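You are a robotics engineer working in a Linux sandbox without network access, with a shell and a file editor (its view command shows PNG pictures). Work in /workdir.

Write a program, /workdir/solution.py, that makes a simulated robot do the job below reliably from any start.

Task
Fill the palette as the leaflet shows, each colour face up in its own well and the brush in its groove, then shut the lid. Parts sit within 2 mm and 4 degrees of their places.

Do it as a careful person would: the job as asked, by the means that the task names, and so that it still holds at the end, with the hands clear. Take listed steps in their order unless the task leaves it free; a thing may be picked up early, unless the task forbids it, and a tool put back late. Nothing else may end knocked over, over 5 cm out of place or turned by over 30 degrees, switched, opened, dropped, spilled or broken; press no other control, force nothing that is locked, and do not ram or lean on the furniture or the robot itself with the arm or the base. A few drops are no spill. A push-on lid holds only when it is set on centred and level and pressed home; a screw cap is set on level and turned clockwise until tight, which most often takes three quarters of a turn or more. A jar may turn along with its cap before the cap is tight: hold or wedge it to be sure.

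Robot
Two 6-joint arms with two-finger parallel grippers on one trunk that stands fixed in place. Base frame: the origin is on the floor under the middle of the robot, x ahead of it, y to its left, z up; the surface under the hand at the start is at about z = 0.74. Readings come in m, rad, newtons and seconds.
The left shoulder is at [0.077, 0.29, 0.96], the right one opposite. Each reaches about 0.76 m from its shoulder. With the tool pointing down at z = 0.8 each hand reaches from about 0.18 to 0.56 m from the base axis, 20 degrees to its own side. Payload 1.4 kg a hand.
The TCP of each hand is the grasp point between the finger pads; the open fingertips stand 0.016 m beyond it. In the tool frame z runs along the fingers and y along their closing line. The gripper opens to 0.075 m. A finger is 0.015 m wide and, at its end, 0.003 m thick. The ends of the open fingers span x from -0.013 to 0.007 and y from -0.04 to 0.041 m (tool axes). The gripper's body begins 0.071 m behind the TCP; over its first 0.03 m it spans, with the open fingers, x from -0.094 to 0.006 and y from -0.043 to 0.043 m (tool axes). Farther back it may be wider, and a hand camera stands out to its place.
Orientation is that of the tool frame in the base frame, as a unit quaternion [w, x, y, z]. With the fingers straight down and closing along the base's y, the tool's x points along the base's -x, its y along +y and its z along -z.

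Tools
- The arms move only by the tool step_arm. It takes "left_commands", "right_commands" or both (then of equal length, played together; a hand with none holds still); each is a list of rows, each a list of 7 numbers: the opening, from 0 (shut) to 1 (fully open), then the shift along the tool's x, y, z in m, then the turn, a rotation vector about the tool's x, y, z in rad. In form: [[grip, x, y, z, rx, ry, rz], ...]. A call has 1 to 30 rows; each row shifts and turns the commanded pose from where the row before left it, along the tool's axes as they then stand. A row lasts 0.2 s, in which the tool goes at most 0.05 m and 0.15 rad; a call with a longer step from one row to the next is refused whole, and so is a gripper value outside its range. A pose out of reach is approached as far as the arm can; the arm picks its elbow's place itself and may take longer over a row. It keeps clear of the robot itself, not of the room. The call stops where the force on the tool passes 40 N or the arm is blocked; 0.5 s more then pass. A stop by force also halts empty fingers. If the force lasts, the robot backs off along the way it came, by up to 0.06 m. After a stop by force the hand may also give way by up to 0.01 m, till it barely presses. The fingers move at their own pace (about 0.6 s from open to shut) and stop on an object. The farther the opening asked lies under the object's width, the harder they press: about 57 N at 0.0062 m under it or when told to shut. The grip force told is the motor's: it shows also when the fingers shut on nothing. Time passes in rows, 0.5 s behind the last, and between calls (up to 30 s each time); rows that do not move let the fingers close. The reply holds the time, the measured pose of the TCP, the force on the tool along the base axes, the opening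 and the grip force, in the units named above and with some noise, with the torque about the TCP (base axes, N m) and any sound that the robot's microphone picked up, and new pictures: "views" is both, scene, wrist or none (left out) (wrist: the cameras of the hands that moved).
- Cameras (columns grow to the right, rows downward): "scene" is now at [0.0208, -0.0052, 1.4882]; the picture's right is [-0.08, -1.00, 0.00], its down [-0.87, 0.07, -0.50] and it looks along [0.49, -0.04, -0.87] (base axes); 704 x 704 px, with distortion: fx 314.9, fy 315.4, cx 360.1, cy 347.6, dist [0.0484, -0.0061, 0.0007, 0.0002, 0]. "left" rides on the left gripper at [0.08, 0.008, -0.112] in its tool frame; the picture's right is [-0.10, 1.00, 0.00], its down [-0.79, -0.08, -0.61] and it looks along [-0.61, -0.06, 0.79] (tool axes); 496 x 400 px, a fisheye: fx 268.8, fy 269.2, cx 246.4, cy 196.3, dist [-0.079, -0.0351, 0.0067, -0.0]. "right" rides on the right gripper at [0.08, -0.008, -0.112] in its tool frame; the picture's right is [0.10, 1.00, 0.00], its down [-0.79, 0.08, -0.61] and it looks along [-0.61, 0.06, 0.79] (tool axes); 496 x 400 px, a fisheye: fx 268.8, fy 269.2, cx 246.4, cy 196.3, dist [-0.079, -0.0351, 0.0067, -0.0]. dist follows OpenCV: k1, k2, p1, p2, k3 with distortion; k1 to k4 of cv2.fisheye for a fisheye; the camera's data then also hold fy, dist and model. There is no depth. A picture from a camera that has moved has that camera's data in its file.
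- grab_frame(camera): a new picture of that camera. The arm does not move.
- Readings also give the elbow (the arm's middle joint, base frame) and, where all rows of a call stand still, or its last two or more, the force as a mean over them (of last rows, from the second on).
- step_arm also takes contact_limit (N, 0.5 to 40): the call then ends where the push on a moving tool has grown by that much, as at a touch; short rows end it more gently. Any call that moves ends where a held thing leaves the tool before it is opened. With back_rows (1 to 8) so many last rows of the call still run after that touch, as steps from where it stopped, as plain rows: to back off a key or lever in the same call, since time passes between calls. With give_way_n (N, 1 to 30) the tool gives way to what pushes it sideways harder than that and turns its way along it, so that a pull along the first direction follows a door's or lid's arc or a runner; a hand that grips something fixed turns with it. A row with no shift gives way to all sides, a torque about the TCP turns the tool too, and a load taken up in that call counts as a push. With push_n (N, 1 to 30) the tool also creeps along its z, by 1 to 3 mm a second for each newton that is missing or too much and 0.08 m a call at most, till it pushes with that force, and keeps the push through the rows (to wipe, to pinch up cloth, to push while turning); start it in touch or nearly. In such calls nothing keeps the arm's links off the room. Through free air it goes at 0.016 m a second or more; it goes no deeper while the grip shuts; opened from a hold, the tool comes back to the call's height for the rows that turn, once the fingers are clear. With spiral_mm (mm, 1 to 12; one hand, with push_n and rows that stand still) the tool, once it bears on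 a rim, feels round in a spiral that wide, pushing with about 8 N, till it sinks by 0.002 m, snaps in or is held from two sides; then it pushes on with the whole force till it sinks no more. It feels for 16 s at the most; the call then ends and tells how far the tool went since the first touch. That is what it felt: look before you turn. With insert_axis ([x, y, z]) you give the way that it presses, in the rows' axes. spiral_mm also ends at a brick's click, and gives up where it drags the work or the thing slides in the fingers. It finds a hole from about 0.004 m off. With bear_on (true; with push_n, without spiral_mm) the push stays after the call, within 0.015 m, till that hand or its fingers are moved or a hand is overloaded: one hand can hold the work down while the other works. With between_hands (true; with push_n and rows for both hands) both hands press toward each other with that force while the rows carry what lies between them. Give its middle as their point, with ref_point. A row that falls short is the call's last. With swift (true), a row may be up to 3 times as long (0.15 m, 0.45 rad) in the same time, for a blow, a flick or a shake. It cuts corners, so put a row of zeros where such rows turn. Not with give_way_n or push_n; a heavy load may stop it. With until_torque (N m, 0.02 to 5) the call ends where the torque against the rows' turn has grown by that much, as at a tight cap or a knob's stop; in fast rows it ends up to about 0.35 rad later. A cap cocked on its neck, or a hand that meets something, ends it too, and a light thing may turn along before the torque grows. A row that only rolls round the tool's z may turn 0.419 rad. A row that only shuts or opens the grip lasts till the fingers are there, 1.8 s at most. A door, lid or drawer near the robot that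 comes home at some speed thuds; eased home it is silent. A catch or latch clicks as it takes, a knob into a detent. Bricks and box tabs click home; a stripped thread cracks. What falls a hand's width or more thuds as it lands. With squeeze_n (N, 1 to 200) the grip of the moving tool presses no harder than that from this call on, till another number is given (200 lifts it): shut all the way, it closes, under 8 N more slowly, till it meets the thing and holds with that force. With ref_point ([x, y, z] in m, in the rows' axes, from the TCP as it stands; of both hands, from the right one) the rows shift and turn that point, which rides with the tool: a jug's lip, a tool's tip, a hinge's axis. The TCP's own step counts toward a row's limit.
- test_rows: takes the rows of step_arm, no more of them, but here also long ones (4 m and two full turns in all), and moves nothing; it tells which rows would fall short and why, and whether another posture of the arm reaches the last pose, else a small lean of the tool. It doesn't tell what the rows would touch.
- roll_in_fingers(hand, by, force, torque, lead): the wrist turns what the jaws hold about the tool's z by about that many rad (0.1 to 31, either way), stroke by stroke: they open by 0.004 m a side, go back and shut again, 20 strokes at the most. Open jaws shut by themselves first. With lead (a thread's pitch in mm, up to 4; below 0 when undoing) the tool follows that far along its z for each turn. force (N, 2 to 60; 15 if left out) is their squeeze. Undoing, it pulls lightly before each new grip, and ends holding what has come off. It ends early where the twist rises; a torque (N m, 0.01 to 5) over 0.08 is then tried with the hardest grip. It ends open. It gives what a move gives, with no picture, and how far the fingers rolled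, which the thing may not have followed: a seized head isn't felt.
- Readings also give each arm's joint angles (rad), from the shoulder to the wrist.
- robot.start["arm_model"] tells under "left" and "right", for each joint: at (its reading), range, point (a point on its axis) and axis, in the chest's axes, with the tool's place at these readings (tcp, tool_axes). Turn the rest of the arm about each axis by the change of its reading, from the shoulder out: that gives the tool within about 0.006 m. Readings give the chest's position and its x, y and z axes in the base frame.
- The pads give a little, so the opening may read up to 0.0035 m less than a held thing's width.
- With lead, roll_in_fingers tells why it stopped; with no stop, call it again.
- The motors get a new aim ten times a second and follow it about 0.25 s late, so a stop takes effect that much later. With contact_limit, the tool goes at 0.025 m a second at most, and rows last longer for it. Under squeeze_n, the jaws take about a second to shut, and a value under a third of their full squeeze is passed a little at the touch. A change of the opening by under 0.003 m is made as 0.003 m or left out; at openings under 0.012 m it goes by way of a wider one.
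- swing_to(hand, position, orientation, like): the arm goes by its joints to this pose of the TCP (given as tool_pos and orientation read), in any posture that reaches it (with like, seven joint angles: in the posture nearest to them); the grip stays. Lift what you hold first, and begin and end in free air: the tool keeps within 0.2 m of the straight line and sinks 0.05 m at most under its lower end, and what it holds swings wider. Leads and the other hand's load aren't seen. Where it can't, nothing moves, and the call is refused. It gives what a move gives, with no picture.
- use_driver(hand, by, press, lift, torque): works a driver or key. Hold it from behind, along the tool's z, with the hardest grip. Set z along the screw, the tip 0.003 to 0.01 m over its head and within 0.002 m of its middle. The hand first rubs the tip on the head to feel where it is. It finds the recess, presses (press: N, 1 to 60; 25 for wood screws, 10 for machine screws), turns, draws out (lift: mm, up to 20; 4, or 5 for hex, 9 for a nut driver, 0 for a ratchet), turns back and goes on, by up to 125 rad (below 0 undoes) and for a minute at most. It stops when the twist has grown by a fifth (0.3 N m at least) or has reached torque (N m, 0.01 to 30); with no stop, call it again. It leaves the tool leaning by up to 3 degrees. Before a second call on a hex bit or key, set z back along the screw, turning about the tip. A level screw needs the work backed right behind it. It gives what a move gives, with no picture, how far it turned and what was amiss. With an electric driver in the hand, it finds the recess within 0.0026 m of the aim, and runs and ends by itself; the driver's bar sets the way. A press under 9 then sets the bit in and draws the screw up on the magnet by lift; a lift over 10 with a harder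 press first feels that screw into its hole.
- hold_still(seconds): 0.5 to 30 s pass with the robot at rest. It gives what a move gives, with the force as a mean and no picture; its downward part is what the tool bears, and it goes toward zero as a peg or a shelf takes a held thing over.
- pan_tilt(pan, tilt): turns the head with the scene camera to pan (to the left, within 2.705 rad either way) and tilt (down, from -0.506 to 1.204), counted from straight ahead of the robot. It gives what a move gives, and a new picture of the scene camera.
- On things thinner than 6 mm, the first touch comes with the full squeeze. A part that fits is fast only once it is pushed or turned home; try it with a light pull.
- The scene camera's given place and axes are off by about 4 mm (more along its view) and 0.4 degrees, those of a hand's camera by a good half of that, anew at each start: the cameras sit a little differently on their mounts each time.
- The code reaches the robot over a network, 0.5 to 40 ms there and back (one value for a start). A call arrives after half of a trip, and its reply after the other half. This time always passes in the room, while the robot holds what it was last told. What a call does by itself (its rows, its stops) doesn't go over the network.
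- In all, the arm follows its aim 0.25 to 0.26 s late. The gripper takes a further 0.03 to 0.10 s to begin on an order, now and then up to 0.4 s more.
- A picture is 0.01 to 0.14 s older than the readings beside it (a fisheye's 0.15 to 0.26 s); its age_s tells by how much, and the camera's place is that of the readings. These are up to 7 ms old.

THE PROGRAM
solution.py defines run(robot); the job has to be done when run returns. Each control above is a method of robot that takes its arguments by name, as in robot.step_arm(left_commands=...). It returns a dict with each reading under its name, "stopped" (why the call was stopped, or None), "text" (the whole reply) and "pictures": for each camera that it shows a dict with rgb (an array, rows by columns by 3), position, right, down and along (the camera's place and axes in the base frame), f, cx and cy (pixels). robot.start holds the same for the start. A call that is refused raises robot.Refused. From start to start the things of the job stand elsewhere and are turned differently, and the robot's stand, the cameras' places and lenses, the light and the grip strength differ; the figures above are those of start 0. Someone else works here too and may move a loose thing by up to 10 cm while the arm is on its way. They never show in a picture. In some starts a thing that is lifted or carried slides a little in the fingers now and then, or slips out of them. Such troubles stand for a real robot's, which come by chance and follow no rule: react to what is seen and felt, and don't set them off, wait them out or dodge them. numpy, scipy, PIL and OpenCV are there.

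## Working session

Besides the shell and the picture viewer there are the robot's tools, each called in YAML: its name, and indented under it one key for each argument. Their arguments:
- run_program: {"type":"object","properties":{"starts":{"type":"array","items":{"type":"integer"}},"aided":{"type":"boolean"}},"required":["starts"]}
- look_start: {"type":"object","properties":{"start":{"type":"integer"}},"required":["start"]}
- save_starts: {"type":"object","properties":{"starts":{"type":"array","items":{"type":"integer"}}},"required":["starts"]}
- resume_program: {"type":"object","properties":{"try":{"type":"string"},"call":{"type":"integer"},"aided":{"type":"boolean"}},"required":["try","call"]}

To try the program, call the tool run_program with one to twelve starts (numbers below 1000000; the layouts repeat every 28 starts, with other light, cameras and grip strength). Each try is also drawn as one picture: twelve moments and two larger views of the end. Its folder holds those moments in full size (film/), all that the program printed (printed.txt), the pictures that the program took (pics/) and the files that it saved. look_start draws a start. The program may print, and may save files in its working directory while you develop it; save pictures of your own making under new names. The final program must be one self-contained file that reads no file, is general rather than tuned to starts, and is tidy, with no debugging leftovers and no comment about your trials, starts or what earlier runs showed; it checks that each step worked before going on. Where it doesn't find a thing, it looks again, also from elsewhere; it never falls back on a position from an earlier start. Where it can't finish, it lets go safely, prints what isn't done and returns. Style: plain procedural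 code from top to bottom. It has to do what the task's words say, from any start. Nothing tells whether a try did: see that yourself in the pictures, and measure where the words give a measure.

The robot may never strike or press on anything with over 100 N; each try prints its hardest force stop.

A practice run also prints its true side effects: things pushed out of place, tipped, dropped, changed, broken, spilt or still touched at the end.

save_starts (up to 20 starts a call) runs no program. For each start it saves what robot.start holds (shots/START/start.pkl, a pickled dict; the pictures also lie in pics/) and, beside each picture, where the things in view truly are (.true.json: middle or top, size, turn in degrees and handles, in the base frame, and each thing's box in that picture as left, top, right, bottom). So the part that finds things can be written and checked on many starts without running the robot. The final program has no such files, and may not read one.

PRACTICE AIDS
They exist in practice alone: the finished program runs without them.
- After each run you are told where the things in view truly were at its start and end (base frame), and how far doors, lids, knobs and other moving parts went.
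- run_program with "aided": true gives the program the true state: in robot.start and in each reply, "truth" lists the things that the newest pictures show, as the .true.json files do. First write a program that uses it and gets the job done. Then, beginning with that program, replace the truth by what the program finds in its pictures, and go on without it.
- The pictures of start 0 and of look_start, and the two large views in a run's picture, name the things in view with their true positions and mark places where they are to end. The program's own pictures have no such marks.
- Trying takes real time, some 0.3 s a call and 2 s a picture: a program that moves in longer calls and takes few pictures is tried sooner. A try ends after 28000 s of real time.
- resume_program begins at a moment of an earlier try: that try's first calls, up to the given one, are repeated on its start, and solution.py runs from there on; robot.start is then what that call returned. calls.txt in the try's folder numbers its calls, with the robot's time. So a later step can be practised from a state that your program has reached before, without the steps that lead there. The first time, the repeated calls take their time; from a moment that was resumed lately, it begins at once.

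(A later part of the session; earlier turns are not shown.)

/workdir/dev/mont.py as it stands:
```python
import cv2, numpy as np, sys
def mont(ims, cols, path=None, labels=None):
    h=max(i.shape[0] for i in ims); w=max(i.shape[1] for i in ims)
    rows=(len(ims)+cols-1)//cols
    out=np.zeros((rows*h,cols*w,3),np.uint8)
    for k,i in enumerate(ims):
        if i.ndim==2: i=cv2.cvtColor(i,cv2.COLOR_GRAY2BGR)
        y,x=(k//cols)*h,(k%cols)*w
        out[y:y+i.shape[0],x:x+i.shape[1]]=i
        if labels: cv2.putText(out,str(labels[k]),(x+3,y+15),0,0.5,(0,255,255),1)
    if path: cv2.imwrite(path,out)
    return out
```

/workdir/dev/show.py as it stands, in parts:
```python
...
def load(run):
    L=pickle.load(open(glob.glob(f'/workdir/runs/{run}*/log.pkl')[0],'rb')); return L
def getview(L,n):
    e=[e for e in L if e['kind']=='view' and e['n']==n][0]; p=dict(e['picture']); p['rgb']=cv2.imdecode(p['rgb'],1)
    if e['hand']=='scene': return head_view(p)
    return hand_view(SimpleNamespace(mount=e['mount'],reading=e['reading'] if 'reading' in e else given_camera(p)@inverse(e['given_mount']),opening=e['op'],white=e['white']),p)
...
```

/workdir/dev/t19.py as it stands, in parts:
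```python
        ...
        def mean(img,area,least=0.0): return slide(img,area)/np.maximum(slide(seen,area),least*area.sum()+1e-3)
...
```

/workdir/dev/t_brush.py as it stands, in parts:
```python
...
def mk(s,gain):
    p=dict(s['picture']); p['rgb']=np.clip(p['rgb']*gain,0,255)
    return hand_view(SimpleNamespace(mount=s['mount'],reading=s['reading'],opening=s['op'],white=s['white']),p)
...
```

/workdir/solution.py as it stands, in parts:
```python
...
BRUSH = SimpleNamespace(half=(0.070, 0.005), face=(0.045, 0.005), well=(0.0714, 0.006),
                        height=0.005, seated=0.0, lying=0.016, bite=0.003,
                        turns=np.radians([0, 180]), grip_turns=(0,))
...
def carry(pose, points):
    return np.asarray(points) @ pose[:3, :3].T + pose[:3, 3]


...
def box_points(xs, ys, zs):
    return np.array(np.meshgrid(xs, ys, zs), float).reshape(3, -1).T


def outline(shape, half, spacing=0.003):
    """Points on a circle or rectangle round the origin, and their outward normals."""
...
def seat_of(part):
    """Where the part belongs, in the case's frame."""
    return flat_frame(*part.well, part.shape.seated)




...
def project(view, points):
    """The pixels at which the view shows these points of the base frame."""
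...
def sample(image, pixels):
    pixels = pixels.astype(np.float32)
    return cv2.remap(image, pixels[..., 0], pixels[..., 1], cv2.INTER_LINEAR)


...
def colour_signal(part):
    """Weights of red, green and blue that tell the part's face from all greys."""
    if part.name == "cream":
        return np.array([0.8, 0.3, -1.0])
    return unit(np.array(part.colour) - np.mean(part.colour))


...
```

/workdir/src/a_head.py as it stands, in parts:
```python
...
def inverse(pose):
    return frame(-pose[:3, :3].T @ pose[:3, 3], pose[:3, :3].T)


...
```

```bash
cd /workdir; cat src/f_job.py; cat dev/t_brush5.py; cat dev/probe_head.py; cat dev/probe_lid2.py
```

```text
# ---------------------------------------------------------------- taking and placing

def grasp_pose(hand, part, grasp, seen, on_case):
    """The tool's pose for taking the part, square to what it lies on."""
    normal = hand.case.pose[:3, 2] if on_case else seen[:3, 2] if tilt_of(seen) < 0.13 else UP
    if part.shape is BRUSH:
        normal = unit(UP - seen[:3, 0] * seen[2, 0])
    sideways = unit(np.cross(normal, seen[:3, 0]))
    position = seen[:3, 3]
    if on_case:
        too_low = part.shape.bite + 0.0005 - carry(inverse(hand.case.pose), position)[2]
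        position = position + normal * (too_low if part.shape is BRUSH else max(too_low, 0))
    return frame(position, np.c_[np.cross(sideways, normal), sideways, normal]) @ grasp.tool


def take(job, hand, part, grasp):
    """Pick the part up; tells whether the hand now holds it."""
    on_case = part.loose
    opening = grasp.width + (0.008 if on_case else 0.012)
    pose = best_taking(job, hand, part, grasp)[1]
    part.failed.append(pose @ grasp.tool)
    above = stand_off(hand, job.case, pose @ grasp.tool, opening, 0.045)
    if not travel(job, hand, job.case, above, grip=opening, look=True):
        return False
    if on_case and not see_case(job, hand, search=True):
        return False
    if on_case and part.shape is not BRUSH:
        check_seat(job, hand, part)
    seen = None if part.placed else see_part(job, hand, part, pose)
    if seen is None:
        part.missed.append(pose)
        return False
    part.missed = []
    say("skew", six(inverse(pose) @ seen), "aim", aim_of(hand, above).round(2))  #DEV
    case = hand.case if on_case else SimpleNamespace(
        pose=shifted(job.case.pose, seen[:3, 3] - pose[:3, 3]), lid=job.case.lid)
    if not np.isfinite(awkwardness(hand, case, grasp_pose(hand, part, grasp, seen, on_case)[None], opening)[0]):
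        say("pick infeasible")  #DEV
        return False
    seen = come_round(job, hand, part, grasp, seen, on_case)
    if seen is not None:
        move(job, hand, grip=0, rest=7, squeeze_n=SQUEEZE, look=True)
        hand.held, hand.grasp = part, SimpleNamespace(**{**vars(grasp), "tool": inverse(seen) @ hand.reading})
        if abs(hand.opening - grasp.width) > 0.004 or not see_held(hand):
            say("BAD GRIP", hand.opening)  #DEV
            hand.held = None
            move(job, hand, grip=opening, rest=3)
        else:
            part.loose = False
            say("shut", hand.opening, six(grasp.tool @ inverse(hand.grasp.tool)), "range %.1f" % hand.dev_range)  #DEV
    back_off(job, hand, case)
    return still_held(hand)


def feel_face(job, hand, part, grasp, seen):
    """Touch the ground beside the pan, which tells its height better than the camera does.

    Gives a point on its face and its normal, or None. A finger that stops high may stand
    on a tray's rim, so the jaws are then narrowed for a second, firmer touch.
    """
    pose = grasp_pose(hand, part, grasp, seen, False)
    normal = seen[:3, 2] if tilt_of(seen) < 0.13 else UP
    for again in (False, True):
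        if again:
            relax(job, hand, 1.0)
            if settle(job, hand, shifted(pose, 0.007 * UP), (0.001, 0.002), in_air=True):
                return None
            move(job, hand, grip=grasp.width + 0.005, rest=3)
        beside = pose[:3, 3] - hand.reading[:3, 3]
        if not touch_down(job, hand, beside * [0.7, 0.7, 1] - 0.005 * UP, 0.02, stalls=1 + again):
            say("NO TOUCH")  #DEV
            return None
        face = lowest_tip(hand, normal) + normal * (part.shape.height + 0.0004)
        if (face - seen[:3, 3]) @ normal < (0.0065 if again else 0.003):
            return face, normal
        say("STOPPED HIGH %.1f" % ((face - seen[:3, 3]) @ normal * 1000), hand.force, (strain_of(hand) * 1000).round(1))  #DEV
    return None


def come_round(job, hand, part, grasp, seen, on_case):
    """Bring the open fingers round the part; gives its pose, or None if that fails."""
    def goal():
        return grasp_pose(hand, part, grasp, seen, on_case)

    def look_again(point=None, normal=None):
        move(job, hand, look=True)
        now = track_part(hand, part, seen, loose_slack(part.shape))
        if now is None or part.shape is BRUSH:
            return now
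        if on_case:
            return pose_on_case(hand, part, now) if see_case(job, hand) else None
        return now if point is None else on_ray(hand.view, now, point, normal)

    if settle(job, hand, shifted(goal(), 0.011 * UP), (0.002, 0.002), in_air=True):
        return None
    seen = look_again()
    if seen is not None and part.shape is not BRUSH and not on_case:
        face = feel_face(job, hand, part, grasp, seen)
        if face is None:
            return None
        dev_before = seen  #DEV
        seen = look_again(*face)
        say("touch", None if seen is None else six(inverse(dev_before) @ seen), "F", hand.force[2], "cmd", ((hand.command - hand.reading)[:3, 3] * 1000).round(1))  #DEV
        relax(job, hand, 1.0)
    for _ in range(3):
        if seen is None or settle(job, hand, goal(), (0.0012, 0.0009)):
            return None
        seen = look_again(seen[:3, 3])
        if seen is not None:
            miss = (carry(hand.reading, TIP) - carry(goal(), TIP)) @ seen[:3, :3]
            say("round", (miss * 1000).round(1), SETTLE[-2:])  #DEV
            if np.hypot(*miss[:2]) < 0.002 and abs(miss[2]) < 0.0013:
                return seen
    return None


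def still_held(hand):
    if hand.held and hand.opening < hand.grasp.width - 0.004:
        say("SLIPPED OUT", hand.held.name, hand.reading[:3, 3].round(3))  #DEV
        hand.held = None
    return hand.held is not None


def let_go(job, hand, case):
    relax(job, hand)
    move(job, hand, grip=hand.grasp.width + 0.005, rest=3)
    hand.held = None
    back_off(job, hand, case, look=True)


def set_down(job, hand):
    """Leave the held part on bare table, to be taken afresh."""
    part = hand.held
    for _ in range(2):
        pose = plan_set_down(job, hand)
        say("set down at", aim_of(hand, pose).round(2))  #DEV
        if travel(job, hand, job.case, shifted(pose, CARRY_HEIGHT * UP)) or not still_held(hand):
            break
        back_off(job, hand, job.case)
    if still_held(hand):
        touch_down(job, hand, (0.012 - CARRY_HEIGHT) * UP, 0.06)
        part.pose, part.failed = hand.reading @ inverse(hand.grasp.tool), []
        part.set_downs += 1
        let_go(job, hand, job.case)


def approach_well(job, hand):
    """Carry the part to a look at the case from near its well; gives its angle there, or None."""
    part, angle = hand.held, None
    for _ in range(4):
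        cost, best = best_entry(hand, hand.case, part, hand.grasp, angle)
        if not np.isfinite(cost):
            say("entry infeasible")  #DEV
            return None
        if angle is not None and abs(wrap(best - angle)) < 0.2:
            return best
        angle = best
        pose = hand.case.pose @ laid_on_rim(part, angle) @ hand.grasp.tool
        above = stand_off(hand, hand.case, pose, hand.opening, CARRY_HEIGHT - 0.004)
        arrived = travel(job, hand, hand.case, above, watch=True, look=True)
        if not still_held(hand) or (arrived and not see_held(hand)):
            return None
        if not (arrived and case_is_near(job, hand)):
            angle = None
            if not survey(job):
                return None
        else:  #DEV
            say("case skew", six(inverse(job.case.pose) @ hand.case.pose), "%.2f" % hand.dev_share, "aim", aim_of(hand, above).round(2), "cost %.1f" % cost)  #DEV
    return None


def ways_home(hand, angle):
    """Along which ways, in the case's frame, a finger and then the shut tips are to push the held part home.

    A way that is not needed is zero.
    """
    part = hand.held
    forward, left, _ = turn(UP * (angle + hand.grasp.turn)).T
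    sideways = left * np.copysign(part.shape is not BRUSH, left[1])
    if part.shape is ROUND:
        return sideways, np.zeros(3)
    return sideways, min(forward, -forward, key=lambda way: plan_push(hand, hand.case, part, way, ASIDE)[0] - way[1])


def dev_off(hand, angle):  #DEV
    tip = carry(inverse(hand.case.pose), lowest_tip(hand, hand.case.pose[:3, 2]))[2]  #DEV
    return six(inverse(hand.case.pose @ laid_on_rim(hand.held, 0)) @ hand.reading @ inverse(hand.grasp.tool) @ flat_frame(0, 0, 0, -angle)) + " tip %.1f range %.1f share %.2f room %.0f" % (tip * 1000, hand.dev_range, hand.dev_share, 1000 * lid_room(hand.case, hand.reading[None], hull_points(hand.opening))[0])  #DEV
def lay_on_rim(job, hand, angle, offset):
    """Lower the held part onto its well's rim, so far off its middle; tells whether that worked."""
    def goal(gap):
        return hand.case.pose @ laid_on_rim(hand.held, angle, offset + gap * UP) @ hand.grasp.tool

    for gap, slack in [(0.01, (0.002, 0.002))] + [(0.004, (0.001, 0.0015))] * 3:
        if settle(job, hand, goal(gap), slack, in_air=True):
            return False
        move(job, hand, look=True)
        if not (see_held(hand) and see_case(job, hand)):
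            return False
        if gap < 0.005 and np.linalg.norm(carry(goal(gap), TIP)[:2] - carry(hand.reading, TIP)[:2]) < 0.0015:
            break
    return not settle(job, hand, goal(0.001), (0.001, 0.001), tries=6)


def lower_fingers(job, hand, pose, opening):
    """Bring the fingers down to this pose in the case's frame, looking on the way; tells whether they got there."""
    above = stand_off(hand, hand.case, hand.case.pose @ pose, opening, CARRY_HEIGHT)
    if not (travel(job, hand, hand.case, above, watch=True, grip=opening, look=True) and case_is_near(job, hand)):
        return False
    for rise in (0.014, 0.008):
        before = hand.case.pose
        if settle(job, hand, shifted(before @ pose, rise * UP), (0.002, 0.002), in_air=True):
            return False
        move(job, hand, look=True)
        if not (see_case(job, hand) and close_to(hand.case.pose, before, 0.008, 0.05)):
            return False
    return not settle(job, hand, hand.case.pose @ pose, (0.002, 0.001), tries=6)


def push_home(job, hand, part, way, short):
    """Push a part that lies so short of its well along way with the shut fingertips."""
    cost, pose = plan_push(hand, hand.case, part, way, short)
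    say("push", part.name, way.round(1), "%.1f cost %.1f" % (short * 1000, cost), aim_of(hand, hand.case.pose @ pose).round(2), "askew %.0f" % np.degrees(wrap(yaw_of(pose @ frame(axes=POINTING_DOWN)) - np.arctan2(way[1], way[0]))))  #DEV
    if not np.isfinite(cost):
        return
    if lower_fingers(job, hand, shifted(pose, -(short + 0.004) * way), 0):
        sweep(job, hand, shifted(pose, 0.005 * way), way)
        move(job, hand, look=True)  #DEV
        say("pushed", " ".join(hand.dev_seq), dev_truth(part))  #DEV
    back_off(job, hand, hand.case)


def work_in(job, hand, part, way):
    """Push the part, which the hand has just left at its well, till it is seen to be seated."""
    lookout, opening, short = inverse(hand.case.pose) @ hand.command, hand.grip, ASIDE
    for _ in range(4):
        if way.any():
            push_home(job, hand, part, way, short)
            if part.shape is not BRUSH:
                travel(job, hand, hand.case, hand.case.pose @ lookout, grip=opening, look=True)
        off = check_seat(job, hand, part)
        if part.placed or off is None or np.linalg.norm(off[:2, 3]) > 0.015:
            return
        way, short = way_to_seat(part, off)


def insert(job, hand):
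    """Put the held part into its well.

    The arm cannot hit a well that is so tight. So the part is laid on the rim, a little aside,
    and pushed across: it tips into the well, whose wall then guides it home.
    """
    part = hand.held
    for _ in range(3):
        angle = approach_well(job, hand)
        if angle is None:
            return
        sideways, lengthways = ways_home(hand, angle)
        if lay_on_rim(job, hand, angle, -ASIDE * (sideways + lengthways)):
            say("laid", sideways.round(1), lengthways.round(1), dev_off(hand, angle), SETTLE[-3:])  #DEV
            move(job, hand, grip=hand.grasp.width + 0.005, rest=3)
            hand.held, part.pose, part.loose = None, job.case.pose @ seat_of(part), True
            move(job, hand, look=True)  #DEV
            say("released", dev_truth(part))  #DEV
            if sideways.any():
                end = laid_on_rim(part, angle, 0.005 * sideways - ASIDE * lengthways) @ hand.grasp.tool
                sweep(job, hand, end, sideways)
                move(job, hand, look=True)  #DEV
                say("swept", " ".join(hand.dev_seq), dev_truth(part))  #DEV
            back_off(job, hand, hand.case, look=True)
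            work_in(job, hand, part, lengthways)
            return
        back_off(job, hand, hand.case)
        if not still_held(hand):
            return


def pull_case_nearer(job):
    """Pinch a wall of the case and draw it a little toward the robot."""
    cost, pinch, hand = min(((*plan_case_pull(job, hand), hand) for hand in job.hands), key=lambda plan: plan[0])
    say("PULL", hand.name, cost, six(pinch))  #DEV
    if not np.isfinite(cost):
        return
    if lower_fingers(job, hand, pinch, WALL_OPENING):
        move(job, hand, grip=0, rest=7, squeeze_n=SQUEEZE)
        start = hand.reading
        say("pinched", hand.opening)  #DEV
        for _ in range(30 if hand.opening > 0.003 else 0):
            job.pulled = True
            gone = hand.reading[:3, 3] - start[:3, 3]
            say("  ", (gone * 1000).round(1), (strain_of(hand) * 1000).round(), hand.opening, hand.force)  #DEV
            if gone @ unit(CASE_PULL) > np.linalg.norm(CASE_PULL) or hand.opening < 0.003:
                break
            step = 0.004 * unit(CASE_PULL) - np.clip(0.5 * (gone[2] - 0.001), -0.002, 0.002) * UP
            if move(job, hand, [shifted(hand.command, step)]):
                break
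        relax(job, hand, 0.8)
        move(job, hand, grip=WALL_OPENING, rest=3)
        note_case(job, shifted(job.case.pose, (hand.reading - start)[:3, 3] * [1, 1, 0]))
    back_off(job, hand, hand.case)


def bring_within_reach(job):
    """Pull the case nearer if a step is hard to reach and that helps; a second time only if it must be."""
    for _ in range(3):
        if job.in_reach is job.case:
            return
        cost = hardest_step(job, np.zeros(3))
        say("hardest %.1f" % cost)  #DEV
        if cost > HOPELESS_COST or (cost > HARD_COST and not job.pulled and hardest_step(job, CASE_PULL) < 0.8 * cost):
            pull_case_nearer(job)
            survey(job)
        else:
            job.in_reach = job.case


def transfer(job, part, search):
    """One go at bringing the part into its well, or at least to a better place for that."""
    bring_within_reach(job)
    found = survey(job, part)
    if search or not found:
        found = note_place(job, part, find_part_from_hands(job, part)) or found
    if found and part.shape is BRUSH and part.loose:
        check_seat(job, None, part)
        found = not part.placed and survey(job, part)
    plan = plan_transfer(job, part) if found else None
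    if plan is None:
        say("no plan")  #DEV
        return
    hand, grasp, stop_over = plan
    say("==", part.name, hand.name, "turn %.1f" % grasp.turn, "lean %.0f" % np.degrees(np.arccos(-grasp.tool[2, 2])), "stop" * int(stop_over), job.dev_costs)  #DEV
    if take(job, hand, part, grasp) and not stop_over:
        insert(job, hand)
    if still_held(hand):
        set_down(job, hand)


# ---------------------------------------------------------------- the lid

def shut_lid(job):
    """Lead the lid down from behind and press it till its catch clicks."""
    if not survey(job):
        return False
    case = job.case
    cost, aims, hand = best_lid_push(job, case)
    behind = shifted(aim_poses(aims[0])[0], 0.025 * case.pose[:3, 1])
    say("lid", hand.name, "%.1f" % cost, aims[0].round(2))  #DEV
    if not (np.isfinite(cost) and travel(job, hand, case, stand_off(hand, case, behind, 0, 0.05), grip=0)):
        return False
    job.scene = head_view(job.robot.grab_frame(camera="scene")["pictures"]["scene"])
    dev_scene(job.scene)  #DEV
    now = find_case_from_head(job)
    if now is not None and not close_to(now, case.pose, 0.015, 0.1):
        return False
    hand.heard = ""
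    move(job, hand, [behind], pace=0.008)
    move(job, hand, aim_poses(aims[:-2]), pace=0.008)
    down = SimpleNamespace(pose=case.pose, lid=0.0)
    presses = np.array([[*carry(case.pose, [x, -0.045, 0.025]), aims[-1, 3], lean, 0]
                        for x in np.arange(-0.06, 0.061, 0.02) for lean in np.radians(np.arange(0, 41, 5))])
    costs = awkwardness(hand, down, aim_poses(presses), 0)
    costs += 20 * abs(carry(inverse(case.pose), presses[:, :3])[:, 0])
    move(job, hand, aim_poses(presses[costs.argmin()]), pace=0.01)
    for _ in range(30):
        if move(job, hand, [shifted(hand.command, -0.004 * UP)], rest=2) or "click" in hand.heard:
            break
    say("pressed", hand.force, hand.heard)  #DEV
    back_off(job, hand, down)
    if "click" in hand.heard:
        job.case = down
    return job.case is down


# ---------------------------------------------------------------- the job

def fill(job):
    """Bring the parts into their wells in the leaflet's order; tells whether all are in."""
    for part in job.parts:
        for go in range(MOST_TRIES):
            if not part.placed:
                transfer(job, part, search=go % 5 == 4)
                dev_save()  #DEV
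        if not part.placed:
            return False
    return True


def run(robot):
    parts = [SimpleNamespace(name=name, shape=shape, well=well, colour=colour, pose=None,
                             placed=False, loose=False, failed=[], missed=[], set_downs=0)
             for name, (shape, well, colour) in LEAFLET.items()]
    hands = [new_hand(robot.start, "left", 1), new_hand(robot.start, "right", -1)]
    job = SimpleNamespace(robot=robot, hands=hands, parts=parts, scene=None,
                          case=None, case_score=0, in_reach=None, pulled=False)
    if not survey(job):
        print("Nothing is done: the palette was not found.")
        return
    for hand in hands:
        calibrate(job, hand)
    filled = fill(job)
    if filled and survey(job):
        for part in parts:
            if well_is_empty(job, part):
                say("NOT IN WELL?", part.name)  #DEV
                part.placed, part.loose = False, True
        filled = fill(job)
    shut = filled and any(shut_lid(job) for _ in range(3))
    for hand in hands:
        park(job, hand)
    survey(job)  #DEV
    dev_save()  #DEV
    if not shut:
        print("Not done:", ", ".join([part.name for part in parts if not part.placed] + ["shutting the lid"]))
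from t_brush import *
def fills(view, seat):
    def hues(points):
        pixels = project(view, carry(seat, points))[None]
        rgb = sample(view.rgb, pixels)[0]
        return np.where(sample(view.free, pixels).T > 0.99, rgb / (rgb.mean(-1, keepdims=True) + 0.02), np.nan)
    rim, outward = outline(BRUSH, np.add(BRUSH.well, 0.003), 0.001)
    stray = np.nan_to_num(np.linalg.norm(hues(rim) - hues(rim + 0.007 * outward), axis=1))
    h = box_points(np.arange(-0.04, 0.041, 0.002), [-0.002], [0])
    pink = (hues(h) - hues(h+[0,.018,0])) @ colour_signal(part)
    return np.convolve(stray,np.ones(7)/7,'valid').max(), (stray>0.25).sum(), np.nanmedian(pink), np.nanmedian(hues(h)@colour_signal(part)), np.isfinite(pink).mean()
if __name__=='__main__':
  se=np.array([s['seated'] for s in S])
  for gain in (1,1.25,1.5):
    V=[mk(s,gain) for s in S]
    R=np.array([fills(v,s['case']@seat_of(part)) for v,s in zip(V,S)])
    for k in range(5): print(gain,k,'seated',np.percentile(R[se,k],[0,3,10,50,90,97,100]).round(2),'243',R[-10:,k].round(2)[:4],'uns',R[~se,k].round(2))
  # empty grooves
  E=[]
  for run in ('035_start224','035_start228','035_start231','035_start233','033_start213','033_start220','023_start16'):
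    L=load(run)
    for e in [e for e in L if e['kind']=='case' and len(e['placed'])<9 and e['share']>.9][::12]:
        try: v=getview(L,e['n'])
        except Exception: continue
        r=fills(v,e['pose']@seat_of(part))
        if r[4]>.4: E.append(r)
  E=np.array(E); print(len(E),np.percentile(E[:,2:4],[50,90,97,100],axis=0).round(2).T)
def new_job(robot):
    parts = [SimpleNamespace(name=name, shape=shape, well=well, colour=colour, pose=None,
                             placed=False, loose=False, failed=[], missed=[], set_downs=0)
             for name, (shape, well, colour) in LEAFLET.items()]
    start = dict(robot.start)
    r = robot.hold_still(seconds=0.5)
    start.update({k: v for k, v in r.items() if k != "pictures"})
    start.setdefault("chest position", [0, 0, 0.96])
    start["pictures"] = {n: robot.grab_frame(camera=n)["pictures"][n] for n in ("left", "right")}
    hands = [new_hand(start, "left", 1), new_hand(start, "right", -1)]
    return SimpleNamespace(robot=robot, hands=hands, parts=parts, scene=None,
                           case=None, case_score=0, in_reach=None, pulled=False)

def truth_of(reply):
    t = reply.get("truth") or []
    t = t["things"] if isinstance(t, dict) else t
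    return [{k: v for k, v in x.items() if k in ("name", "centre", "yaw", "angle", "turned_to", "at", "value")} for x in t if "palette" in x["name"]]
def lid_truth(reply):
    t = reply.get("truth") or []
    t = t["things"] if isinstance(t, dict) else t
    return [x for x in t if x["name"] == "palette lid"]

def run(robot):
    job = new_job(robot)
    for p in job.parts: p.placed = True
    survey(job)
    case = job.case
    say("head case", six(case.pose))
    cost, aims, hand = best_lid_push(job, case, 0.018)
    say(hand.name, cost)
    for a, ang in zip(aims, np.linspace(108, 0, 13)): say(ang, a.round(3), (carry(inverse(case.pose), a[:3]) * 1000).round())
    hand.white = np.float32([200, 190, 185])
    behind = shifted(aim_poses(aims[0])[0], 0.025 * case.pose[:3, 1])
    travel(job, hand, case, stand_off(hand, case, behind, 0, 0.05), grip=0, look=True)
    hand.white = table_white(hand.view).astype(np.float32) * hand.white / hand.white
    move(job, hand, [behind], pace=0.008, look=True)
    for part in (aims[:7], aims[7:-2]):
        stopped = move(job, hand, aim_poses(part), pace=0.008, look=True)
        r = robot.grab_frame(camera="scene")
        hand.case = job.case
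        ok = see_case(job, hand, search=True)
        say(stopped, "tip by head", (carry(inverse(case.pose), carry(hand.reading, TIP)) * 1000).round(), "by hand", ok, (carry(inverse(hand.case.pose), carry(hand.reading, TIP)) * 1000).round(), [x["now"] for x in lid_truth(r)])
    dev_save()
```

```bash
cd /workdir; cat dev/t_brush.py; cat dev/probe_sync.py; cat dev/replay.py | head -60
```

```text
from replay import *
import os
os.chdir('/tmp')
S=pickle.load(open('/workdir/dev/brush.pkl','rb')); part=parts_()['brush']
def mk(s,gain):
    p=dict(s['picture']); p['rgb']=np.clip(p['rgb']*gain,0,255)
    return hand_view(SimpleNamespace(mount=s['mount'],reading=s['reading'],opening=s['op'],white=s['white']),p)
def fit(view,seat,c,reaches):
    if c:
        ch=view.rgb-view.rgb.mean(-1,keepdims=True)
        view=SimpleNamespace(**{**vars(view),'rgb':0.3*ch/(np.linalg.norm(ch,axis=-1,keepdims=True)+np.float32(c))})
    def be(pose):
        back,_,*ends=part_edges(view,part,pose,view.free); return [back,*ends]
    seen,share=fit_pose(view,seat,be,reaches,(0.02,0.02,1e-5,1e-4,1e-4,0.3))
    off=inverse(seat)@seen; h=np.outer([-1,1],[.045,0,0]); d=(carry(off,h)-h)[:,:2]*1000
    return share,d
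if __name__=='__main__':
  for gain in (1,1.25):
    V=[mk(s,gain) for s in S]
    for c,reaches in ((0,WIDE),(0,NARROW),(.3,WIDE),(.15,WIDE),(.08,WIDE),(.04,WIDE),(.15,NARROW),(.08,NARROW)):
        R=[fit(v,s['case']@seat_of(part),c,reaches) for v,s in zip(V,S)]
        ok=np.array([sh>.7 and abs(d).max()<3 for sh,d in R]); se=np.array([s['seated'] for s in S]); y=np.array([d[:,1].max() for sh,d in R]); ym=np.array([d[:,1].min() for sh,d in R])
        print(gain,c,len(reaches),'seated ok %d/%d'%((ok&se).sum(),se.sum()),'243: %d'%ok[-10:].sum(),'false ok',(ok&~se).sum(),'seated ymax',np.percentile(y[se&ok],[0,50,95,100]).round(1),'ymin',np.percentile(ym[se&ok],[0,5,50]).round(1),'unseated ymax',y[~se].round(1))
def drift(job, hand, label):
    d = []
    for x, y, yaw, lean in ((0.33, 0.42, 0.3, 0.1), (0.45, 0.38, 0.0, 0.5), (0.47, 0.16, -0.3, 0.5), (0.3, 0.1, -0.6, 0.1), (0.44, 0.12, -0.6, 0.5), (0.45, 0.38, 0.0, 0.5), (0.25, 0.45, 0.5, 0)):
        w = np.array([x, y * hand.side, 0.93, yaw * hand.side, lean, 0])
        move(job, hand, aim_poses(aims_between(aim_of(hand, hand.command), w, 0.03)))
        d.append((aim_of(hand, hand.reading) - w) * 1000)
    say(hand.name, label, "mean", np.mean(d, 0).round(1), "far", np.mean([d[2], d[4]], 0).round(1))

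def sync(job, hand):
    x, y, z, w = Rotation.from_matrix(hand.command[:3, :3]).as_quat()
    j = job.robot.hold_still(seconds=0.5)
    r = job.robot.swing_to(hand=hand.name, position=hand.command[:3, 3].tolist(), orientation=[w, x, y, z], like=list(j[hand.name + "_joint angles"]))
    read_hand(hand, r)
    say(r["time_s"] - j["time_s"], r["stopped"], np.round(np.subtract(r[hand.name + "_joint angles"], j[hand.name + "_joint angles"]), 3), six(inverse(hand.command) @ hand.reading), r["text"][:60].replace("\n", "|"), list(r) if hand.side > 0 else "")

def run(robot):
    job = new_job(robot)
    for hand in job.hands: park(job, hand)
    for hand in job.hands:
        drift(job, hand, "start")
        for goal in ([0.7, 0.35 * hand.side, 0.95, 0, 0.1, 0], [0.42, 0.3 * hand.side, 0.95, 2.9 * hand.side, 0.3, 0]):
            s = move(job, hand, aim_poses(aims_between(aim_of(hand, hand.command), np.array(goal), 0.03)))
            say(s, DEVLOG[-1]["text"][-400:].replace("\n", "|"))
            drift(job, hand, "after stop")
            sync(job, hand)
            drift(job, hand, "after sync")
        hand.command = hand.command @ frame((0.01, 0, 0.005), turn([0.03, 0.02, 0]))
        drift(job, hand, "spoilt")
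        sync(job, hand)
        drift(job, hand, "after sync")
# offline views from a run that has only pics/
import pickle,json,time,sys,glob
sys.path.insert(0,'/workdir/dev')
from show import *
def rawpic(run,n):
    f=glob.glob(f'/workdir/runs/{run}/pics/{n:03d}_*.png')[0]
    p=json.load(open(f[:-4]+'.json')); p['rgb']=cv2.imread(f)[...,::-1].copy(); return p,f.split('_')[-1][:-4]
def numbers(run,cam): return sorted(int(f.split('/')[-1].split('_')[0]) for f in glob.glob(f'/workdir/runs/{run}/pics/*_{cam}.png'))
_L=load('035_start224'); GM={h:[e for e in _L if e['kind']=='view' and e['hand']==h][0]['given_mount'] for h in ('left','right')}
def offline_hand(run,name):
    hand=SimpleNamespace(name=name,side=1 if name=='left' else -1,white=np.ones(3,np.float32),mount=GM[name],opening=FULL_OPENING,held=None,grasp=None,shoulder=np.array([0.06,0.3*(1 if name=='left' else -1),0.96]))
    b=0
    for i,n in enumerate([n for n in numbers(run,name) if n>0][:3]):
        p,_=rawpic(run,n); hand.reading=given_camera(p)@inverse(GM[name])
        if i==0: hand.white=table_white(hand_view(hand,p)).astype(np.float32)
        v=hand_view(hand,p); v.rgb=b=np.maximum(b,v.rgb); m,s=fit_mount(v)
        if s>0.6: hand.mount=m
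    print(name,'mount',six(inverse(GM[name])@hand.mount),s,hand.white)
    return hand
def set_view(hand,run,n,opening):
    p,_=rawpic(run,n); hand.reading=given_camera(p)@inverse(GM[hand.name]); hand.opening=opening; hand.view=hand_view(hand,p)
def overlay(v,things,zoom=3):
    im=cv2.resize(v.picture['rgb'][...,::-1],None,fx=zoom,fy=zoom,interpolation=cv2.INTER_CUBIC)
    for pts,c in things:
        for u in project(v,pts):
            if np.abs(u).max()<3000: cv2.circle(im,tuple(np.round(((u+.5)*zoom-.5)*8).astype(int)),8,c,-1,shift=3)
    return im
def case_pts(pose):
    return np.vstack([carry(pose,outline(p.shape,p.shape.well)[0]+[*p.well,0]) for p in parts_().values()]+[carry(pose,outline(OBLONG,CASE_HALF,.005)[0])])
```

```bash
cd /workdir; cp old/final_036.py solution.py; cat > dev/t_brush6.py <<'E'
from t_brush import *
def fills(view, seat):
    def colours(points):
        pixels = project(view, carry(seat, points))[None]
        return np.where(sample(view.free, pixels).T > 0.99, sample(view.rgb, pixels)[0], np.nan)
    def hue(rgb): return rgb / (rgb.mean(-1, keepdims=True) + 0.02)
    rim, outward = outline(BRUSH, np.add(BRUSH.well, 0.003), 0.001)
    stray = np.nan_to_num(np.linalg.norm(hue(colours(rim)) - hue(colours(rim + 0.007 * outward)), axis=1))
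    h = box_points(np.arange(-0.04, 0.041, 0.002), [-0.002], [0])
    a, b = colours(h), colours(h+[0,.018,0])
    pink = (hue(a) - hue(b)) @ colour_signal(part)
    lev = a.mean(-1)/(b.mean(-1)+.02)
    return np.convolve(stray,np.ones(7)/7,'valid').max(), np.nanmedian(pink), np.nanmedian(lev), np.nanmedian(pink*lev), np.isfinite(pink).mean(), np.isfinite(colours(rim)[:,0]).mean()
if __name__=='__main__':
  se=np.array([s['seated'] for s in S]); print(se.sum(),(~se).sum())
  for gain in (1,1.5):
    V=[mk(s,gain) for s in S]
    R=np.array([fills(v,s['case']@seat_of(part)) for v,s in zip(V,S)])
    for k in range(6): print(gain,k,'seated',np.percentile(R[se,k],[0,3,10,50,90,97,100]).round(2),'243',R[-10:,k].round(2)[:4],'uns',R[~se,k].round(2))
  E=[]
  for run in ('035_start224','035_start228','035_start231','035_start233','033_start213','033_start220','023_start16'):
    L=load(run)
    for e in [e for e in L if e['kind']=='case' and len(e['placed'])<9 and e['share']>.9][::12]:
        try: v=getview(L,e['n'])
        except Exception: continue
        r=fills(v,e['pose']@seat_of(part))
        if r[4]>.4: E.append(r)
  E=np.array(E); print(len(E)); print(np.percentile(E[:,1:4],[50,90,97,100],axis=0).round(2).T)
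E
cd dev; cat show.py | head -20; time python t_brush6.py 2>&1 | grep -v Warn
```

```text
import pickle,json,time,sys,glob
sys.path.insert(0,'/workdir/dev')
from mont import mont
exec('\n'.join(open(f).read() for f in sorted(glob.glob('/workdir/src/*.py'))))
np.set_printoptions(suppress=True,linewidth=200)
def parts_(): return {n:SimpleNamespace(name=n,shape=v[0],well=v[1],colour=v[2],placed=False,loose=False,pose=None,failed=[],missed=[],set_downs=0) for n,v in LEAFLET.items()}
def load(run):
    L=pickle.load(open(glob.glob(f'/workdir/runs/{run}*/log.pkl')[0],'rb')); return L
def getview(L,n):
    e=[e for e in L if e['kind']=='view' and e['n']==n][0]; p=dict(e['picture']); p['rgb']=cv2.imdecode(p['rgb'],1)
    if e['hand']=='scene': return head_view(p)
    return hand_view(SimpleNamespace(mount=e['mount'],reading=e['reading'] if 'reading' in e else given_camera(p)@inverse(e['given_mount']),opening=e['op'],white=e['white']),p)
def draw(L,n,zoom=2,crop=None,over=True):
    v=getview(L,n); im=cv2.resize(v.picture['rgb'][...,::-1],None,fx=zoom,fy=zoom,interpolation=cv2.INTER_CUBIC); P=parts_()
    def dots(pts,c):
        for u in project(v,pts):
            if np.abs(u).max()<3000: cv2.circle(im,tuple(np.round(((u+.5)*zoom-.5)*8).astype(int)),6,c,-1,shift=3)
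    if over:
      for e in L:
        if e.get('n')==n and e['kind']=='case':
  return np.convolve(stray,np.ones(7)/7,'valid').max(), np.nanmedian(pink), np.nanmedian(lev), np.nanmedian(pink*lev), np.isfinite(pink).mean(), np.isfinite(colours(rim)[:,0]).mean()
89 7
1 0 seated [0.01 0.01 0.02 0.04 0.07 0.09 0.13] 243 [0.04 0.04 0.04 0.03] uns [0.91 0.87 0.97 0.93 0.67 0.66 0.69]
1 1 seated [0.21 0.23 0.29 0.36 0.51 0.72 0.95] 243 [0.33 0.34 0.36 0.36] uns [0.38 0.37 0.42 0.41 0.46 0.39 0.43]
1 2 seated [0.16 0.29 0.41 0.66 0.82 0.85 0.91] 243 [0.74 0.72 0.69 0.69] uns [0.67 0.68 0.45 0.47 0.57 0.55 0.59]
1 3 seated [0.13 0.17 0.18 0.22 0.25 0.28 0.33] 243 [0.24 0.24 0.25 0.25] uns [0.26 0.26 0.2  0.2  0.25 0.22 0.24]
1 4 seated [0.66 1.   1.   1.   1.   1.   1.  ] 243 [1. 1. 1. 1.] uns [1. 1. 1. 1. 1. 1. 1.]
1 5 seated [0.6  0.83 0.9  1.   1.   1.   1.  ] 243 [1.   1.   0.94 0.95] uns [0.99 1.   0.97 0.98 1.   1.   1.  ]
1.5 0 seated [0.   0.   0.   0.04 0.06 0.07 0.12] 243 [0.01 0.02 0.01 0.01] uns [0.93 0.89 0.99 0.95 0.68 0.68 0.58]
1.5 1 seated [0.   0.01 0.09 0.34 0.54 0.75 1.07] 243 [0.04 0.06 0.09 0.1 ] uns [0.38 0.38 0.45 0.45 0.47 0.42 0.32]
1.5 2 seated [0.17 0.32 0.44 0.76 0.93 0.98 0.98] 243 [0.95 0.94 0.91 0.91] uns [0.68 0.68 0.47 0.56 0.58 0.59 0.74]
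1.5 3 seated [0.   0.01 0.08 0.24 0.27 0.29 0.34] 243 [0.04 0.06 0.09 0.09] uns [0.27 0.26 0.21 0.25 0.27 0.25 0.24]
1.5 4 seated [0.66 1.   1.   1.   1.   1.   1.  ] 243 [1. 1. 1. 1.] uns [1. 1. 1. 1. 1. 1. 1.]
1.5 5 seated [0.6  0.83 0.9  1.   1.   1.   1.  ] 243 [1.   1.   0.94 0.95] uns [0.99 1.   0.97 0.98 1.   1.   1.  ]
15
[[0.03 0.14 0.15 0.16]
 [0.21 0.26 0.3  0.31]
 [0.01 0.03 0.03 0.03]]
real	0m6.139s
user	0m3.780s
sys	0m2.223s
```

```bash
cd /workdir/dev; cat > t_brush7.py <<'E'
from t_brush import *
def fills(view, seat, m):
    def colours(points):
        pixels = project(view, carry(seat, points))[None]
        return np.where(sample(view.free, pixels).T > 0.99, sample(view.rgb, pixels)[0], np.nan)
    def hue(rgb): return rgb / (rgb.mean(-1, keepdims=True) + 0.02)
    eye = carry(inverse(seat), view.camera[:3,3])
    half = np.add(BRUSH.well, 0.003) if m is None else (BRUSH.well[0]+.003, BRUSH.face[1]*np.hypot(*eye[1:])/eye[2]+m)
    rim, outward = outline(BRUSH, half, 0.001)
    stray = np.nan_to_num(np.linalg.norm(hue(colours(rim)) - hue(colours(rim + 0.007 * outward)), axis=1))
    return np.convolve(stray,np.ones(7)/7,'valid').max(), np.degrees(np.arctan2(-eye[1],eye[2]))
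se=np.array([s['seated'] for s in S])
V=[mk(s,1) for s in S]
for m in (None,0,.0005,.001,.0015,.002,.003,.004):
    R=np.array([fills(v,s['case']@seat_of(part),m) for v,s in zip(V,S)])
    print(m,'seated',np.percentile(R[se,0],[0,3,10,50,90,97,100]).round(2),'uns',R[~se,0].round(2))
print(np.percentile(R[:,1],[0,3,10,50,90,97,100]).round())
E
python t_brush7.py 2>&1 | grep -v Warn
```

```text
None seated [0.01 0.01 0.02 0.04 0.07 0.09 0.13] uns [0.91 0.87 0.97 0.93 0.67 0.66 0.69]
0 seated [0.07 0.07 0.08 0.14 0.2  0.22 0.24] uns [0.98 0.96 0.87 0.82 0.82 0.84 0.47]
0.0005 seated [0.04 0.04 0.05 0.09 0.14 0.15 0.18] uns [0.99 0.97 0.93 0.88 0.77 0.75 0.51]
0.001 seated [0.02 0.03 0.03 0.06 0.1  0.11 0.14] uns [0.98 0.96 0.96 0.92 0.68 0.66 0.55]
0.0015 seated [0.01 0.01 0.02 0.04 0.07 0.08 0.11] uns [0.93 0.9  0.96 0.93 0.66 0.65 0.65]
0.002 seated [0.01 0.01 0.01 0.03 0.04 0.05 0.08] uns [0.82 0.78 0.93 0.91 0.65 0.65 0.74]
0.003 seated [0.01 0.01 0.01 0.01 0.03 0.03 0.05] uns [0.51 0.46 0.78 0.71 0.65 0.65 0.85]
0.004 seated [0.01 0.01 0.01 0.02 0.05 0.06 0.08] uns [0.32 0.35 0.5  0.49 0.65 0.65 0.8 ]
[43. 45. 46. 48. 50. 51. 52.]
```

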